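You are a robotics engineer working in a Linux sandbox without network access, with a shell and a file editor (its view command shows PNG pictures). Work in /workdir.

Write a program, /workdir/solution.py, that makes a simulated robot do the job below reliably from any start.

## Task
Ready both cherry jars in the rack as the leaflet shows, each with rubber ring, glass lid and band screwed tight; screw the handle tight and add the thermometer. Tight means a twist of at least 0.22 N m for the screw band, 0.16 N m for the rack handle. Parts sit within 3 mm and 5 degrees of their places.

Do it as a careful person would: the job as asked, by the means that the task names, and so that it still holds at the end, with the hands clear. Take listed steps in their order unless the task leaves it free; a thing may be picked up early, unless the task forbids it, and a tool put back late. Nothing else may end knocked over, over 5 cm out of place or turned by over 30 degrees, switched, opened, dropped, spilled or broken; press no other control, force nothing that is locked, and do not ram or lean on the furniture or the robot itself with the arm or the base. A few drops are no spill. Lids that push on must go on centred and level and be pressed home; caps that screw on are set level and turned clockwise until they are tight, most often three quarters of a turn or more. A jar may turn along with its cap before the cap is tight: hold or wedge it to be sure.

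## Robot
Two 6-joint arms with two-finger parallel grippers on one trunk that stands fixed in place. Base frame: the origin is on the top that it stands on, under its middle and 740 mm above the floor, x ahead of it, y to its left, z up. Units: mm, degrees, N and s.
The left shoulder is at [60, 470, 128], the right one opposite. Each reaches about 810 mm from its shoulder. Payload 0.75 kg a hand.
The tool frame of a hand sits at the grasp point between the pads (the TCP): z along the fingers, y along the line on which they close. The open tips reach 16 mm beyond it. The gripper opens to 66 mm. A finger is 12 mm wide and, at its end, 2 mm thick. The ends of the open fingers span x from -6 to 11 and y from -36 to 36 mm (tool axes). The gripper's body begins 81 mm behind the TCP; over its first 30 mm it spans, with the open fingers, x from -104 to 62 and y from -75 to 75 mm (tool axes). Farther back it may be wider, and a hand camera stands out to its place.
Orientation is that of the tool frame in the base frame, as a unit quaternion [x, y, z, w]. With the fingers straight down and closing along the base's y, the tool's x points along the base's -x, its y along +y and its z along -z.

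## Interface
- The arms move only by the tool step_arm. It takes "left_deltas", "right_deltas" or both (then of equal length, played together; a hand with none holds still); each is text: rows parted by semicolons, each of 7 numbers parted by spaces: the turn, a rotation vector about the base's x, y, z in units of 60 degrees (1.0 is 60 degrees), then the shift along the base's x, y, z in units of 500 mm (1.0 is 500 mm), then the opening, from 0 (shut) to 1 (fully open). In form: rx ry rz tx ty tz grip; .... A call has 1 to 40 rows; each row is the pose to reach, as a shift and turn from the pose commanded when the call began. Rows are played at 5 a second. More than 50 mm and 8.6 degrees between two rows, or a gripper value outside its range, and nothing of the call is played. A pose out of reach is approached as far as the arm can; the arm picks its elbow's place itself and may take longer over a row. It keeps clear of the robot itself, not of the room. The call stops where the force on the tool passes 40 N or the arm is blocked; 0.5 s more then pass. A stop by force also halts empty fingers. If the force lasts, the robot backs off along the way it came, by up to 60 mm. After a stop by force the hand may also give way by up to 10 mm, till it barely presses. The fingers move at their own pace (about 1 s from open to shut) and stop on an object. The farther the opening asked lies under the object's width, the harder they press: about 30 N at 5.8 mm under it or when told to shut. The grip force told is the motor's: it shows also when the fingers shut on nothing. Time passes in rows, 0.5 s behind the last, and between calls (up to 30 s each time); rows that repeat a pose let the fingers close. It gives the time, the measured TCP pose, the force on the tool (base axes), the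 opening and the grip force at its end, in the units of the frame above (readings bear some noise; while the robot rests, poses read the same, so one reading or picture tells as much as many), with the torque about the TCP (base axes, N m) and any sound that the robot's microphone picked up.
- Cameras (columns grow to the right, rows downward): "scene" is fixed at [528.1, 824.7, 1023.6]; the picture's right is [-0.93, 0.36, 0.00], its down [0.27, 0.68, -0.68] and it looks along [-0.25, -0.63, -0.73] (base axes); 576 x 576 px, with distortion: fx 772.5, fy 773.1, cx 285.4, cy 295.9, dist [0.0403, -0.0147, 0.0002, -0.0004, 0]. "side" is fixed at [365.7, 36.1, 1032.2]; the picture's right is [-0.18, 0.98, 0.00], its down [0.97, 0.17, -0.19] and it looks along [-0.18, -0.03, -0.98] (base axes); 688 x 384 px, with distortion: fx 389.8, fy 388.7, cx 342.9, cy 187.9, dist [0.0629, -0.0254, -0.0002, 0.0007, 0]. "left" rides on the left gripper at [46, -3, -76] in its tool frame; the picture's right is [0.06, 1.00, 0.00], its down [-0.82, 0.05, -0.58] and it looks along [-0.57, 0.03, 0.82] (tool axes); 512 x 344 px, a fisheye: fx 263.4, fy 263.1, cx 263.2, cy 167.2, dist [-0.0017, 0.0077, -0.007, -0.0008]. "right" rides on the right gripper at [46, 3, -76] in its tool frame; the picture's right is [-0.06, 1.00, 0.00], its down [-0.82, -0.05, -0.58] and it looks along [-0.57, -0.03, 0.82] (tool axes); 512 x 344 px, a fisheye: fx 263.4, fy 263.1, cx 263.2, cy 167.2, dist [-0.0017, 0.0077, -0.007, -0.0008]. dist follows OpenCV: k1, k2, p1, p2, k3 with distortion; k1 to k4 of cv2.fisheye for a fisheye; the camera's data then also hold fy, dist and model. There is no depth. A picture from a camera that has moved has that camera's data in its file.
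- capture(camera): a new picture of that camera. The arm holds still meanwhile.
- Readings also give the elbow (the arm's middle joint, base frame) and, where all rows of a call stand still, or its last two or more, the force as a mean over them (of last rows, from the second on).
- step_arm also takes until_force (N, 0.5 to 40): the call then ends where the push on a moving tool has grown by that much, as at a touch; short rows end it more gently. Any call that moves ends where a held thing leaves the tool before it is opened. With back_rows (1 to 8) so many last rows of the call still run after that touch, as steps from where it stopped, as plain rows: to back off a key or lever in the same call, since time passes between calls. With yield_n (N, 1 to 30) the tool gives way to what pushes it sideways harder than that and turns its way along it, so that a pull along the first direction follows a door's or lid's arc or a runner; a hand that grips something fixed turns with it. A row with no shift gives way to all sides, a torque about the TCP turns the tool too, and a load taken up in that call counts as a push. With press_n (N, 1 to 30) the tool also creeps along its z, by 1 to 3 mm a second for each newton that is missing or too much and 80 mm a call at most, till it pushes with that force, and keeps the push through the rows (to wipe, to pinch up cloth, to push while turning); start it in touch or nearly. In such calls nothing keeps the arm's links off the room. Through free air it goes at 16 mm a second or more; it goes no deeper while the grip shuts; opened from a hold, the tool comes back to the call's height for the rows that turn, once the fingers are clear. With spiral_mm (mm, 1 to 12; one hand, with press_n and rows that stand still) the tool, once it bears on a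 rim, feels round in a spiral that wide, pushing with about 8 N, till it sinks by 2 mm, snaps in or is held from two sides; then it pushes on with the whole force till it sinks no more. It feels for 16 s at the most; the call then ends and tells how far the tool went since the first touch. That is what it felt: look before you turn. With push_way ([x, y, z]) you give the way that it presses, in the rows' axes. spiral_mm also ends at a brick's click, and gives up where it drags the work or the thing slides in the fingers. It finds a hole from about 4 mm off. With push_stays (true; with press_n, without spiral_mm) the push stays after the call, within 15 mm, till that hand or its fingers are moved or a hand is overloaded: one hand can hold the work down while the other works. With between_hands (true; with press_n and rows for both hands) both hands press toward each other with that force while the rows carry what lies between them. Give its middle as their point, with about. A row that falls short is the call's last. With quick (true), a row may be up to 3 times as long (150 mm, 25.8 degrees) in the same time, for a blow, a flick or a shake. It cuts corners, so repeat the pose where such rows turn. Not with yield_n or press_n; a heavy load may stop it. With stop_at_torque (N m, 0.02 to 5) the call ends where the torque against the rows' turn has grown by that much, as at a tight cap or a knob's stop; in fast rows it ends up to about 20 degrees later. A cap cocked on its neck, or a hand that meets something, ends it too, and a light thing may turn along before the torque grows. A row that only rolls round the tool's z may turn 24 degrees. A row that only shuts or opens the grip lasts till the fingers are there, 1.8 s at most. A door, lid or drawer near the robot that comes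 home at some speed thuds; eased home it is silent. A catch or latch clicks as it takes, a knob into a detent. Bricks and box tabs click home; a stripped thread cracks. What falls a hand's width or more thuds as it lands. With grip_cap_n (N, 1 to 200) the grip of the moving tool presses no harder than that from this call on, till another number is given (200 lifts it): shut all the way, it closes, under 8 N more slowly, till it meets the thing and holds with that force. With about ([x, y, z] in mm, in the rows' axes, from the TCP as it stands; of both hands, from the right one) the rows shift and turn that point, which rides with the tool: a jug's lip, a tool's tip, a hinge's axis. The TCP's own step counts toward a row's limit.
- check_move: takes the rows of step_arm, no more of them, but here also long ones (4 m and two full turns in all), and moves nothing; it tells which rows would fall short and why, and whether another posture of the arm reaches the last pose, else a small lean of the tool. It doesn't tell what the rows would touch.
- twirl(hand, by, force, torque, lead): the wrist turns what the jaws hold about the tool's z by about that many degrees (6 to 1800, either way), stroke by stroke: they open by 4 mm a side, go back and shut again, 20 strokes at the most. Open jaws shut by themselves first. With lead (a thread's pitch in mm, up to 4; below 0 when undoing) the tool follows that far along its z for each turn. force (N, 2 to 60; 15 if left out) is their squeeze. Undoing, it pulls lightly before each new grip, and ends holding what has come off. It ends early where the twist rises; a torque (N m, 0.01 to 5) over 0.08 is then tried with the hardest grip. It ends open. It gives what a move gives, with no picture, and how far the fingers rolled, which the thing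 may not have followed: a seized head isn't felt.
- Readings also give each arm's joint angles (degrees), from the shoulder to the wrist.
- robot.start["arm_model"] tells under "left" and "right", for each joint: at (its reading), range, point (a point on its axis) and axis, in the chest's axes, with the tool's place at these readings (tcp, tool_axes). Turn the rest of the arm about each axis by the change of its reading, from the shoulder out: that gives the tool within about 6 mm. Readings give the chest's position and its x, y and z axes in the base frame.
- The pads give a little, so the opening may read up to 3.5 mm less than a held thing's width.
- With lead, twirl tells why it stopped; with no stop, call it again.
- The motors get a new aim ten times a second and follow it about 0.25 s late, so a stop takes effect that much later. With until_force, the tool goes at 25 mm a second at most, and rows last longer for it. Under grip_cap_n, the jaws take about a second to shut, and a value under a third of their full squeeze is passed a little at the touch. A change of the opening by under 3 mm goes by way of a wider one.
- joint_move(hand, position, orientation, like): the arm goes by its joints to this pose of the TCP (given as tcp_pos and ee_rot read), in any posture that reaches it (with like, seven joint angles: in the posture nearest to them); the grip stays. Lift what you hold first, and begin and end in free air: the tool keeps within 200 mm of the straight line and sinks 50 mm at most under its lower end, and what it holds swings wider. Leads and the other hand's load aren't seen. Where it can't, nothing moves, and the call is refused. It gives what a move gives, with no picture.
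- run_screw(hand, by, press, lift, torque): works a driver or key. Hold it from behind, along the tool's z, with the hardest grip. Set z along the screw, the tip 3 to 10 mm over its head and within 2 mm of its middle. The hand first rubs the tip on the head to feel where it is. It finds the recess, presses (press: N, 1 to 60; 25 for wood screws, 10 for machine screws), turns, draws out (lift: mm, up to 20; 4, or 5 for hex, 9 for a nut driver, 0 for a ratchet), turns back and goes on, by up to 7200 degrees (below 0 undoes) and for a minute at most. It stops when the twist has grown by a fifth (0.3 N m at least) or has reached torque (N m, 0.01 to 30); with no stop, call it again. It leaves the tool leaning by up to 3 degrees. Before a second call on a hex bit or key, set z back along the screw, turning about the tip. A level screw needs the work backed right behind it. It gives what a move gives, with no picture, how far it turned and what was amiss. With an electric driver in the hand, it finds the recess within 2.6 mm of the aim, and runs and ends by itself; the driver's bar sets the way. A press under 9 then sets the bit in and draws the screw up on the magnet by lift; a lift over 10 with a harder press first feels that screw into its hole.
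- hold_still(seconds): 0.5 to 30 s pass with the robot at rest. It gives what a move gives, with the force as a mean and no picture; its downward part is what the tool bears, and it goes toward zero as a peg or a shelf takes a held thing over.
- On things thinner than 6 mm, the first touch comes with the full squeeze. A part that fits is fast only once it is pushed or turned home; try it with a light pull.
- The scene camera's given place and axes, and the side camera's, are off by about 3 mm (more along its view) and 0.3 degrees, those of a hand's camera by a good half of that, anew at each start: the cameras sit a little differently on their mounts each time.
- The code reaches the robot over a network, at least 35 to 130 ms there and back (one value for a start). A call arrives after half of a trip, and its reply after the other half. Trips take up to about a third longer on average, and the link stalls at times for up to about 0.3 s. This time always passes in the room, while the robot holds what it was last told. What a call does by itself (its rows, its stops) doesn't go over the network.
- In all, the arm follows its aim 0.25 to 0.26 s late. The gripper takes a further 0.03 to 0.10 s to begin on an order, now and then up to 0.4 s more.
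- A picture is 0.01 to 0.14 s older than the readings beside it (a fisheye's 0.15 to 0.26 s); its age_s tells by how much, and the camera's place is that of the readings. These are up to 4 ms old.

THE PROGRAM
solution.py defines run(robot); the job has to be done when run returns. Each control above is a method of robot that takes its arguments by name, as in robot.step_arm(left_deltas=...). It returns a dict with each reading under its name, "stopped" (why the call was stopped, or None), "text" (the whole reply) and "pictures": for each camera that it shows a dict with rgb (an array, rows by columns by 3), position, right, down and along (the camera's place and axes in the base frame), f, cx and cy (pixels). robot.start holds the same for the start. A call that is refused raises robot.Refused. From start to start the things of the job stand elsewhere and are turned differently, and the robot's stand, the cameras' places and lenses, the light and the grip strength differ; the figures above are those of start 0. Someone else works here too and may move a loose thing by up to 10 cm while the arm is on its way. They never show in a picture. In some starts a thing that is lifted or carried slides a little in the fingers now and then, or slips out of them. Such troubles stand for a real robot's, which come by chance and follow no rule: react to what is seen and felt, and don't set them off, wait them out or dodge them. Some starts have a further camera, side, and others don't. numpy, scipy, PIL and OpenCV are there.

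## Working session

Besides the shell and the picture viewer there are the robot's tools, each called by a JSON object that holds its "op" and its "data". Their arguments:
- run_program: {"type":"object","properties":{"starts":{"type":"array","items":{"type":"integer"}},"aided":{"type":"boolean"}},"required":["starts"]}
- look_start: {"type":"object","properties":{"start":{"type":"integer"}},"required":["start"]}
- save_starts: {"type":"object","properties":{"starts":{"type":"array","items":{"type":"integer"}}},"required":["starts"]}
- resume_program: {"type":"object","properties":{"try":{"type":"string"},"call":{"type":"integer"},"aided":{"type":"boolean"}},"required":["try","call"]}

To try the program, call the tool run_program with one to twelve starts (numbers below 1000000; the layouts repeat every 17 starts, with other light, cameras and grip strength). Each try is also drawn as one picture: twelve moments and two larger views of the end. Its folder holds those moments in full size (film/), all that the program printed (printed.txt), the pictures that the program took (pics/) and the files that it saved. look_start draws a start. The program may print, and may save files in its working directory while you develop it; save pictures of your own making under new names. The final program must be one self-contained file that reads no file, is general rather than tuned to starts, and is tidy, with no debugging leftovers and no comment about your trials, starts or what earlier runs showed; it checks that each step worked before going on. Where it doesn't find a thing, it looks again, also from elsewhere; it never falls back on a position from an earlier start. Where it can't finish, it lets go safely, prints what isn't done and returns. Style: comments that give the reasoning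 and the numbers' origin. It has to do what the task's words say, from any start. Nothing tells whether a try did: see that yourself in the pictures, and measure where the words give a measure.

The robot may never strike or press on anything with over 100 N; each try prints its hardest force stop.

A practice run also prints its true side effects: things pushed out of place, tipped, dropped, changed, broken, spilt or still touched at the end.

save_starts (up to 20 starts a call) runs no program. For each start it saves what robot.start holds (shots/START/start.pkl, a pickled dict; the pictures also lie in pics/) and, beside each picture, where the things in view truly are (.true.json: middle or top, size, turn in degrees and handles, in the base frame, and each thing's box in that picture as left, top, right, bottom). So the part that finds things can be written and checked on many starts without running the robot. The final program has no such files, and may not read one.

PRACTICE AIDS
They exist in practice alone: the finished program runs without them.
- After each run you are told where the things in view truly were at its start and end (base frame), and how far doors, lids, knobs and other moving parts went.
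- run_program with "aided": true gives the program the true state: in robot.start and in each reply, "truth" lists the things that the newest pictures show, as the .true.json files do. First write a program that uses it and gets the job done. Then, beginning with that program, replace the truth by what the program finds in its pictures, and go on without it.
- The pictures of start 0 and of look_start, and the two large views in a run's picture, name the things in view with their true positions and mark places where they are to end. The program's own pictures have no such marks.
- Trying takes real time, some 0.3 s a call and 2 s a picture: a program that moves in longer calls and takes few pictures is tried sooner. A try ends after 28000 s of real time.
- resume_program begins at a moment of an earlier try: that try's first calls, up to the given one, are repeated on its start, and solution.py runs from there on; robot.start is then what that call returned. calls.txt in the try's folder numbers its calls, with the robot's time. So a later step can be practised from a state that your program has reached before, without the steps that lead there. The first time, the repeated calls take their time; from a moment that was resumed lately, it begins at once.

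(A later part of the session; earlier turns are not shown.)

```bash
cd /workdir && cat runs/005_start2/printed.txt; cut -c1-260 runs/005_start2/dev.txt; ls runs/005_start2/pics | tr '\n' ' '
```

```text
4 left [142.67 128.95 248.14] (array([184.46, -12.44,   1.55]), 12)
7 left [204.13  10.3  173.8 ] (array([192.86,  -8.52,   1.57]), 13)
9 left [210.07  -1.18 148.03] (array([192.25, -11.33,   1.55]), 12)
11 left [198.23  46.37 138.43] (array([189.65,  -8.12,   1.58]), 10)
13 left [181.01  12.11 160.04] (array([191.46,  -9.25,   1.57]), 14)
15 left [148.26  35.91 138.43] (array([189.35, -12.9 ,   1.57]), 12)
17 left [156.64  -9.38 148.03] (array([192.39, -13.23,  -1.57]), 14)
19 left [158.65   2.99 173.8 ] (array([190.63, -13.5 ,   1.55]), 12)
19 skip 15 [ 75.3  186.37 228.14]
22 left [167.46 240.51 223.8 ] (array([182.32, -15.06,   1.54]), 7)
22 mount [ 2.25 -0.45 -1.46] rack [187.3  -17.81] 92.24116242254267 [2.33 1.18 2.18 1.29 1.9  1.04 1.16 1.18 3.48]
26 right [ 154.25 -145.42  248.14] (array([203.05, -28.84,  -1.58]), 11)
29 right [161.16 -32.67 173.8 ] (array([197.51, -25.95,  -1.57]), 14)
31 right [159.42 -20.25 148.03] (array([199.16, -20.73,   1.56]), 14)
33 right [150.05 -65.36 138.43] (array([196.23, -21.49,  -1.56]), 12)
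35 right [183.31 -42.27 160.04] (array([198.28, -25.96,  -1.57]), 12)
37 right [199.78 -76.91 138.43] (array([194.15, -11.35,  -1.57]), 7)
39 right [212.66 -29.63 148.03] (array([195.76, -26.5 ,  -1.58]), 11)
41 right [206.46 -40.97 173.8 ] (array([199.39, -25.29,  -1.6 ]), 10)
44 right [ 187.19 -244.62  228.14] None
44 skip -10 [  79.75 -247.38  223.8 ]
44 mount [ 0.12 -1.15 -0.85] rack [188.33 -16.05] 92.39728135050761 [ 2.26  1.22  2.2   1.36  1.95  1.01  1.15  1.16  3.54  0.63  0.99  1.04  0.98  0.31 14.02  0.63  1.1 ]
46 [-0.08  1.15 -1.34  0.98  0.14  2.56 -0.13  0.18  0.42] [ 2.1  -0.42 -2.16] [-0.16  0.07  0.03]
46 [-0.04 -0.11 -0.05  1.83 -1.12 -2.9  -0.01  0.14  0.91] [ 0.16 -0.75 -1.94] [-0.21 -0.15 -0.22]
60 glass lid 85 [[-2.0, 3.5, 0.5], [0.4, -0.4, -0.9], [0.3, 0.0, 0.2]]
70 glass lid 40 [[-1.3, 1.5, 1.1], [0.6, -0.1, -1.2], [-1.4, 0.5, -2.0], [-0.4, 1.9, -2.2], [0.1, -0.8, 1.1], [0.8, -1.0, 2.6], [-1.3, 1.1, 0.3], [0.8, -1.8, 1.1]]
80 glass lid 26 [[-2.0, 1.1, -0.3], [1.7, -0.5, -1.1], [0.8, -1.7, -0.5], [0.1, 1.5, -0.3], [-2.1, -0.4, -0.7], [3.0, -1.6, 2.6], [-1.3, -1.2, 0.1], [0.2, 2.5, -1.9]]
92 glass lid 85 [[-5.5, 2.8, 1.9], [0.7, 1.4, -1.4], [0.7, -1.6, 0.6], [0.2, 2.3, -0.3], [0.7, -0.9, 0.2], [0.7, -0.5, -0.1], [-0.3, 1.1, -0.9], [-0.6, 0.1, -0.2]]
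101 glass lid 40 [[-0.5, 1.5, 0.2], [-0.9, -1.2, -1.1], [1.6, 0.4, -0.1], [-0.4, -1.9, 1.1], [-1.0, 2.1, -0.5], [-0.1, -1.0, 0.8], [0.4, -0.0, -1.0], [-0.2, -0.2, -0.5]]
109 glass lid 26 [[-0.7, 0.4, 0.5], [-0.5, 0.2, -0.8], [-0.3, -0.3, -0.4], [-0.5, -0.1, -2.3], [0.9, 0.2, 0.3], [0.3, -0.3, 0.3], [-0.1, 0.3, -0.4]]
120 bottling thermometer 85 [[0.4, 0.2, 8.5], [-1.3, -0.9, -1.8], [0.5, 0.8, 1.5], [0.2, -1.4, -1.8], [0.3, 1.6, 2.2], [1.3, -1.6, -2.0], [-0.5, 1.0, 1.4], [0.2, -0.5, -1.7]]
130 bottling thermometer 40 [[-0.3, -1.0, -0.6], [0.2, 1.6, 0.5], [-1.0, -0.9, -2.3], [-0.3, 0.7, 1.8], [0.3, -0.4, -0.5], [0.6, 0.9, 1.2], [0.1, -1.3, -2.3], [-0.1, 1.4, 1.1]]
140 bottling thermometer 26 [[0.8, 0.2, 2.9], [-0.6, -0.5, -2.5], [-0.7, 0.2, 2.8], [-0.8, -0.3, -2.5], [-1.0, -0.1, 0.9], [-0.2, -1.1, -1.2], [0.6, 1.0, 2.3], [-0.2, -0.5, -1.5]]
147 bottling thermometer 40 [[-1.1, 0.6, 0.0], [1.0, -1.4, -2.2], [0.1, 1.6, 1.6], [0.7, -1.8, -1.5], [-0.4, 0.1, 1.3], [-0.3, 0.1, -0.3]]
157 bottling thermometer 50 [[1.0, -1.1, 1.4], [0.2, 0.7, 1.7], [-0.8, -1.3, -1.7], [-0.4, 1.3, 1.0], [0.4, -1.1, -1.3], [-1.2, 1.5, 1.0], [0.8, -1.3, -1.6], [-0.9, 0.8, 1.5]]
168 rack handle 85 [[-1.1, -0.4, -1.5], [0.0, 0.1, 1.9], [0.1, -0.3, -2.0], [0.3, 0.6, 1.9], [-1.1, -0.7, -1.5], [0.7, 0.6, 1.7], [-0.7, 0.9, -2.6], [-0.0, -0.1, 0.9]]
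178 rack handle 40 [[-0.7, -0.0, 3.0], [0.9, 0.2, -2.6], [0.5, 0.4, 2.1], [0.1, -0.2, -1.3], [-1.0, 0.9, 1.8], [0.6, -0.5, -2.4], [-0.3, 0.3, 1.2], [0.4, -0.9, -0.9]]
188 rack handle 26 [[0.3, -0.5, -1.7], [-0.7, -0.6, 0.9], [1.0, 0.9, 0.2], [-0.6, 0.6, -1.3], [-0.6, -0.4, 1.8], [-0.0, -0.8, -1.2], [-0.2, 1.1, 1.4], [1.7, -0.9, -1.9]]
198 rack handle 40 [[-1.1, 0.7, 0.8], [0.8, -1.3, -2.3], [-0.9, 0.7, 1.2], [0.2, -0.9, -1.8], [-0.3, 1.0, 1.4], [-0.8, -1.1, -1.9], [-0.4, 0.6, 2.2], [1.0, -0.1, -1.3]]
208 rack handle 50 [[-0.4, -2.1, -2.2], [0.2, 0.3, 2.6], [-0.2, 0.5, -1.5], [0.5, 0.3, 1.7], [-0.2, -0.8, -1.3], [-0.4, 1.1, 1.6], [0.5, -0.1, -2.1], [-0.2, 1.5, 1.4]]
231 open jar of cherries 85 [[0.7, 0.6, -1.5], [0.3, -1.3, 0.5], [0.4, 1.5, -0.9], [-0.1, -0.7, 1.5], [0.6, -0.1, -1.0], [-1.3, -0.4, 0.4], [0.8, 1.2, -0.1], [-0.1, -0.1, 1.6]]
241 open jar of cherries 40 [[0.1, -1.4, 0.9], [-0.4, -0.4, -3.2], [0.6, 1.1, 3.9], [-0.1, -2.2, -2.1], [-0.7, 1.4, 3.3], [1.1, -0.2, -3.5], [0.3, 0.0, 1.8], [-0.0, -0.6, -1.4]]
251 open jar of cherries 26 [[-1.1, -0.1, -1.0], [0.4, -1.0, 0.3], [-0.8, -2.1, -1.6], [0.3, 1.2, 1.8], [0.1, 0.7, -1.6], [0.2, -0.9, 1.5], [0.9, 1.6, -1.4], [-1.0, -0.2, 0.1]]
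261 open jar of cherries 40 [[-0.4, -1.5, 1.4], [0.4, 1.7, -2.0], [-0.5, -2.0, 1.5], [0.3, 0.1, -1.6], [0.1, -0.1, 1.9], [-0.6, -1.0, -2.7], [-0.3, 0.7, 2.6], [-0.2, -1.0, -3.5]]
271 open jar of cherries 50 [[0.4, 2.4, -1.3], [-0.7, -0.6, 1.6], [-0.2, -0.7, -1.8], [0.6, -0.0, 1.1], [-0.9, -0.3, 0.4], [1.1, -0.0, -1.2], [-1.8, -0.1, 2.4], [1.1, -0.3, -3.0]]
283 rubber ring 85 [[-3.8, -3.1, -0.0], [0.7, 1.9, 0.7], [-0.3, -0.2, -0.8], [0.6, -1.1, 0.1], [2.0, 1.1, 2.2], [-1.0, -1.1, -2.4], [0.7, 1.1, 0.9], [-1.3, -0.1, 0.6]]
295 open jar of cherries 85 [[-0.1, -0.2, -2.9], [0.4, 0.2, 2.5], [-0.7, 0.4, -2.3], [0.7, 0.8, 2.0], [-0.2, -0.3, -2.2], [0.5, -1.2, 2.5], [0.1, 2.1, -1.4], [-0.5, -0.9, 0.8]]
299 open jar of cherries 40 [[0.0, -1.4, 0.7], [-0.7, -0.6, -0.9], [-0.3, 0.2, -0.4]]
307 open jar of cherries 26 [[0.1, -1.4, 1.9], [-0.6, 0.7, -1.5], [2.2, -0.7, 1.3], [-1.2, 0.9, -0.7], [0.5, 0.9, 1.1], [-0.2, -0.7, -0.6], [0.3, -0.2, -0.1]]
317 open jar of cherries 40 [[-2.1, 0.3, 0.1], [-0.5, 0.1, -2.4], [0.1, -1.1, 1.3], [0.1, 1.0, -1.3], [-0.1, -0.3, 1.7], [1.2, -0.5, -1.5], [0.6, -0.6, 1.8], [0.2, 0.6, -1.2]]
327 open jar of cherries 50 [[1.8, 0.7, -1.2], [-0.9, -1.3, 2.4], [-0.5, -1.4, -2.2], [0.4, 0.1, 1.0], [-0.2, 0.7, -1.2], [0.3, -1.6, 0.9], [-0.3, 0.2, -1.1], [1.0, -0.6, 1.4]]
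339 rubber ring 85 [[-2.3, -2.6, -0.7], [0.4, 0.5, -0.7], [-0.2, -1.4, -0.0], [-0.9, 1.6, 2.0], [1.0, -0.3, 1.9], [-0.6, -0.1, -1.8], [0.7, 0.8, 2.0], [-1.0, -0.3, 0.2]]
343 rubber ring 40 [[-0.7, -0.9, 0.8], [-0.2, 0.6, -0.1], [0.2, 0.1, 0.2]]
353 rubber ring 26 [[-1.4, -0.9, -0.1], [0.3, 0.5, -0.7], [0.4, 0.3, 0.1], [1.2, 1.1, 0.9], [-1.0, 0.0, -0.0], [0.4, 1.6, 1.7], [-1.3, 0.2, -1.5], [0.3, -0.8, 0.2]]
000_left.json 000_left.png 000_right.json 000_right.png 000_scene.json 000_scene.png 000_side.json 000_side.png 005_left.json 005_left.png 009_left.json 009_left.png 011_left.json 011_left.png 013_left.json 013_left.png 016_left.json 016_left.png 018_left.json 018_left.png 020_left.json 020_left.png 023_left.json 023_left.png 026_left.json 026_left.png 032_right.json 032_right.png 035_right.json 035_right.png 038_right.json 038_right.png 040_right.json 040_right.png 042_right.json 042_right.png 045_right.json 045_right.png 047_right.json 047_right.png 049_right.json 049_right.png 053_right.json 053_right.png 059_left.json 059_left.png 061_left.json 061_left.png 063_left.json 063_left.png 066_left.json 066_left.png 068_left.json 068_left.png 074_left.json 074_left.png 086_left.json 086_left.png 097_left.json 097_left.png 111_left.json 111_left.png 121_left.json 121_left.png 130_left.json 130_left.png 143_left.json 143_left.png 154_left.json 154_left.png 165_left.json 165_left.png 173_left.json 173_left.png 184_left.json 184_left.png 196_left.json 196_left.png 207_left.json 207_left.png 218_left.json 218_left.png 229_left.json 229_left.png 239_left.json 239_left.png 244_right.json 244_right.png 246_right.json 246_right.png 248_right.json 248_right.png 251_right.json 251_right.png 253_right.json 253_right.png 265_right.json 265_right.png 275_right.json 275_right.png 286_right.json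 286_right.png 297_right.json 297_right.png 307_right.json 307_right.png 320_right.json 320_right.png 333_right.json 333_right.png 337_right.json 337_right.png 345_right.json 345_right.png 356_right.json 356_right.png 367_right.json 367_right.png 379_right.json 379_right.png 383_right.json 383_right.png 394_right.json 394_right.png 
```

```bash
cd /workdir && cat runs/005_start9/printed.txt; cut -c1-200 runs/005_start9/dev.txt; ls runs/005_start9/pics | grep png | tr '\n' ' '
```

```text
4 left [142.71 128.96 248.14] (array([145.53, -32.82,   1.75]), 9)
7 left [167.05 -11.83 173.8 ] (array([150.77, -20.2 ,   1.75]), 13)
9 left [172.   -23.76 148.03] (array([151.51, -21.82,   1.75]), 14)
11 left [164.21  24.62 138.43] None
13 left [144.16  -8.08 160.04] (array([154.11, -35.4 ,   1.77]), 7)
15 left [113.53  18.41 138.43] None
17 left [118.07 -27.44 148.03] (array([146.58, -14.89,   1.79]), 9)
19 left [121.12 -15.28 173.8 ] (array([146.4 , -18.44,   1.76]), 12)
19 skip 15 [ 53.51 174.48 228.14]
22 left [149.9  220.65 223.8 ] (array([155.36, -39.54,   1.75]), 9)
22 mount [-3.69  0.82  0.9 ] rack [172.59   1.93] 98.96895288011396 [ 2.36  1.07  0.32 18.64  1.35  1.3   0.79]
26 right [ 144.76 -126.92  248.14] (array([155.98, -12.55,  -1.58]), 10)
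29 right [147.07 -13.97 173.8 ] (array([154.64, -19.87,  -1.47]), 12)
31 right [144.83  -1.64 148.03] (array([156.48, -22.05,   1.65]), 11)
33 right [137.3  -47.09 138.43] (array([160.9 , -26.28,  -1.49]), 9)
35 right [169.6  -22.67 160.04] (array([157.34, -17.07,  -1.47]), 11)
37 right [187.46 -56.61 138.43] (array([161.58,   7.92,  -1.49]), 7)
39 right [198.41  -8.85 148.03] (array([156.58, -10.35,  -1.46]), 13)
41 right [192.68 -20.43 173.8 ] (array([156.17, -13.71,  -1.47]), 14)
44 right [ 181.7  -224.69  228.14] None
44 skip -10 [  74.46 -231.82  223.8 ]
44 mount [ 0.87 -1.19  1.27] rack [177.46  -7.12] 98.76804080259596 [ 2.96  0.68  0.54 18.79  1.8   1.13  0.79  3.78  0.67  0.69  0.79  0.24 16.63  0.72  0.54]
46 [ 0.27  2.01 -1.63 -5.11  2.05 -1.78 -0.1   0.08  0.43] [-3.83  0.63  0.21] [-0.35  0.17  0.17]
46 [ 2.33  2.16 -1.96 -6.   -0.83 -0.46 -0.13  0.07  1.13] [ 0.38 -1.15  1.11] [-0.18  0.03  0.  ]
66 open jar of cherries 85 [[-0.1, 1.2, -1.7], [0.1, -2.4, -0.5], [0.7, 2.7, 0.8], [-0.1, -0.6, -0.1], [-0.5, 0.9, -0.2], [0.4, -1.0, -0.3], [-0.4, 1.3, 1.4], [-0.1, 0.1, -1.6]]
76 open jar of cherries 40 [[-1.2, 1.1, -1.4], [0.5, -1.5, -0.4], [-0.7, 0.4, -0.5], [0.0, 1.2, 0.1], [0.7, -0.6, -0.4], [-1.7, 1.4, -0.6], [-0.4, -1.1, -0.1], [-0.2, 2.6, -0.0]]
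85 open jar of cherries 26 [[-1.5, 1.6, -1.3], [0.4, -1.4, 0.3], [-1.1, -1.1, 1.4], [0.2, 1.1, 0.3], [0.7, -0.5, 1.0], [-3.1, -0.1, -0.7], [1.5, 0.7, 0.1], [0.1, -0.1, 0.7]]
95 open jar of cherries 40 [[-0.9, -2.1, 3.0], [0.4, 0.2, 0.5], [-0.3, -1.4, -2.2], [0.8, 2.1, 1.4], [-0.1, -0.8, -1.1], [0.6, 0.8, 2.6], [-0.9, -0.4, -2.9], [-0.5, -0.5, 1.0]]
105 open jar of cherries 50 [[0.6, -0.4, 0.3], [-0.9, 1.7, 2.1], [0.5, -2.1, -1.2], [-0.0, 0.9, 1.2], [1.2, 0.1, -0.6], [-0.1, -0.6, 0.1], [-0.6, 1.2, 0.6], [-0.5, -1.2, -1.5]]
117 rubber ring 85 [[0.0, 1.6, -1.2], [1.0, 0.5, 2.2], [-0.6, 0.0, -3.0], [-0.7, -1.2, 3.2], [0.8, 1.9, -3.7], [0.0, -3.1, 4.7], [0.5, 2.3, -3.2], [-0.7, -1.1, 2.9]]
129 open jar of cherries 85 [[0.0, 1.6, 2.7], [0.4, 0.0, -3.5], [-0.8, -0.1, 2.9], [-0.4, -1.0, -3.5], [0.1, -0.6, 2.8], [-0.3, 0.8, -2.9], [-0.3, -0.2, 2.6], [0.4, 0.3, -0.9]]
139 open jar of cherries 40 [[-0.6, 1.0, -0.2], [-0.2, -0.2, 0.3], [0.7, -1.2, -2.5], [-0.6, 1.6, 0.9], [0.8, -0.7, -0.6], [0.9, -0.3, 1.9], [1.0, 1.6, -3.5], [-0.9, -2.1, 4.3]]
149 open jar of cherries 26 [[1.0, 0.3, 1.0], [0.4, -0.2, 1.9], [-0.6, 0.5, -3.3], [0.6, -0.8, 2.1], [-0.2, 0.4, -2.5], [-1.0, 0.4, 4.6], [-0.1, 1.2, -3.7], [0.9, -1.4, 1.8]]
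159 open jar of cherries 40 [[0.5, -1.5, 3.6], [-0.1, -0.7, -3.2], [-0.5, -0.6, 2.4], [0.9, 1.4, -4.0], [0.8, -1.4, 3.4], [-0.4, 0.4, -4.0], [1.0, -0.6, 4.5], [-0.4, 1.6, -4.4]]
169 open jar of cherries 50 [[-0.1, -0.8, -0.6], [0.6, 1.4, 0.7], [-1.1, -0.9, -1.4], [0.3, 0.9, 1.5], [0.0, -1.0, -2.0], [0.5, 1.4, 2.2], [-0.8, 0.7, -2.4], [1.0, -0.3, 3.6]]
181 rubber ring 85 [[-0.4, 3.0, -1.3], [1.5, -1.7, 1.0], [-1.5, 2.8, -3.2], [0.6, -3.1, 3.6], [-1.3, -0.8, -1.6], [0.5, 1.0, 0.5], [-0.1, -0.4, 0.4], [-0.3, 1.1, 0.1]]
204 glass lid 85 [[-0.0, 0.7, -2.4], [-1.2, 0.8, -1.2], [-0.5, 1.7, 1.9], [0.8, -2.1, -2.1], [0.3, 1.2, 1.2], [-0.0, -0.4, -2.6], [-0.9, 0.6, 1.8], [0.4, -0.4, -0.4]]
216 glass lid 85 [[4.3, -2.0, -2.7], [-1.6, 1.5, 1.5], [0.3, -0.9, -2.6], [-1.2, 1.3, 3.0], [-0.4, -0.6, -3.0], [-0.2, 0.2, 2.4], [1.1, -0.2, -1.2], [-0.1, -0.6, 0.2]]
226 glass lid 40 [[0.4, -3.2, 1.3], [-0.2, 0.7, -0.7], [-0.2, 1.1, 1.1], [-0.4, 1.3, -1.7], [0.1, -0.7, 0.6], [0.5, 0.6, -0.4], [0.4, 0.4, -0.3], [-0.4, 0.2, 0.5]]
236 glass lid 26 [[0.8, -0.9, -0.3], [-1.4, -0.1, 0.4], [1.5, 0.3, -1.3], [-1.5, 1.1, 1.3], [-0.7, -0.7, -1.1], [1.3, -0.8, 0.8], [-0.6, -0.1, -0.9], [-0.6, 0.2, 1.3]]
244 bottling thermometer 85 [[1.3, 3.6, -3.6], [0.7, -1.6, 1.4], [-0.8, 1.7, -1.4], [-0.2, -1.4, 1.5], [0.7, -0.4, -1.1], [-0.3, 0.3, 0.2]]
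251 bottling thermometer 40 [[-1.3, 0.5, 0.3], [0.4, -0.5, -0.4], [-1.6, 0.8, -1.2], [1.0, -0.9, 0.8], [-0.5, 0.3, -0.1], [0.2, -0.4, -0.0]]
261 bottling thermometer 26 [[-1.2, -0.4, -0.8], [0.8, 0.4, -1.3], [0.3, 1.2, 0.6], [-1.4, 0.3, 2.2], [0.3, 0.5, -1.7], [-0.2, -0.4, 1.4], [0.2, -1.2, 0.4], [1.4, 0.8, -0.9]]
264 bottling thermometer 40 [[1.4, -0.9, -0.4], [-0.3, -0.3, -0.1]]
274 bottling thermometer 50 [[-0.2, 1.8, -0.2], [-0.8, -0.2, 1.2], [-0.4, -1.5, -2.4], [-1.9, 0.6, -2.7], [1.4, -1.7, 2.3], [-0.9, -0.1, -1.8], [0.7, 1.2, -0.3], [0.7, -0.3, -0.2]]
285 rack handle 85 [[-0.8, 0.4, -3.4], [1.5, 0.8, 0.4], [0.2, -2.4, 1.4], [0.1, 0.5, -2.0], [-0.1, -0.5, 0.6], [0.4, -0.4, -0.8], [-1.2, 0.1, -0.5], [1.7, -1.4, 2.2]]
295 rack handle 40 [[0.5, -1.5, -0.3], [-0.0, 0.6, 0.5], [0.5, -0.6, 1.2], [1.0, -0.1, -0.2], [-0.6, -0.1, 0.7], [-1.0, 1.7, 0.5], [-0.5, -0.2, -0.6], [0.4, 0.1, -0.9]]
302 rack handle 26 [[0.2, 0.5, 2.5], [0.4, -0.6, -1.1], [0.5, 0.7, -1.6], [0.1, 1.3, 2.3], [0.9, -1.4, 0.0], [-0.0, -0.1, -0.5]]
312 rack handle 40 [[-0.5, 0.5, 2.5], [-1.0, -0.3, -0.7], [-0.5, -0.6, -0.5], [0.9, 0.8, 0.2], [1.6, 0.2, 0.5], [-1.7, -1.2, -0.4], [-0.4, 1.7, -1.4], [0.6, 0.2, 1.1]]
322 rack handle 50 [[-0.2, 1.3, 1.9], [-0.6, -0.8, 1.5], [0.5, -0.6, -1.5], [-0.9, -0.1, -2.4], [0.9, 0.1, 2.0], [0.9, -0.7, -2.0], [-0.9, 1.4, 1.1], [-0.3, -0.8, 1.4]]
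000_left.png 000_right.png 000_scene.png 000_side.png 005_left.png 009_left.png 011_left.png 013_left.png 016_left.png 018_left.png 020_left.png 023_left.png 026_left.png 032_right.png 035_right.png 038_right.png 040_right.png 042_right.png 045_right.png 047_right.png 049_right.png 053_right.png 058_left.png 060_left.png 063_left.png 065_left.png 068_left.png 080_left.png 092_left.png 102_left.png 114_left.png 125_left.png 139_left.png 152_left.png 163_left.png 174_left.png 185_left.png 196_left.png 209_left.png 214_right.png 216_right.png 219_right.png 221_right.png 223_right.png 235_right.png 248_right.png 259_right.png 269_right.png 278_right.png 286_right.png 296_right.png 299_right.png 310_right.png 322_right.png 332_right.png 339_right.png 350_right.png 360_right.png 
```

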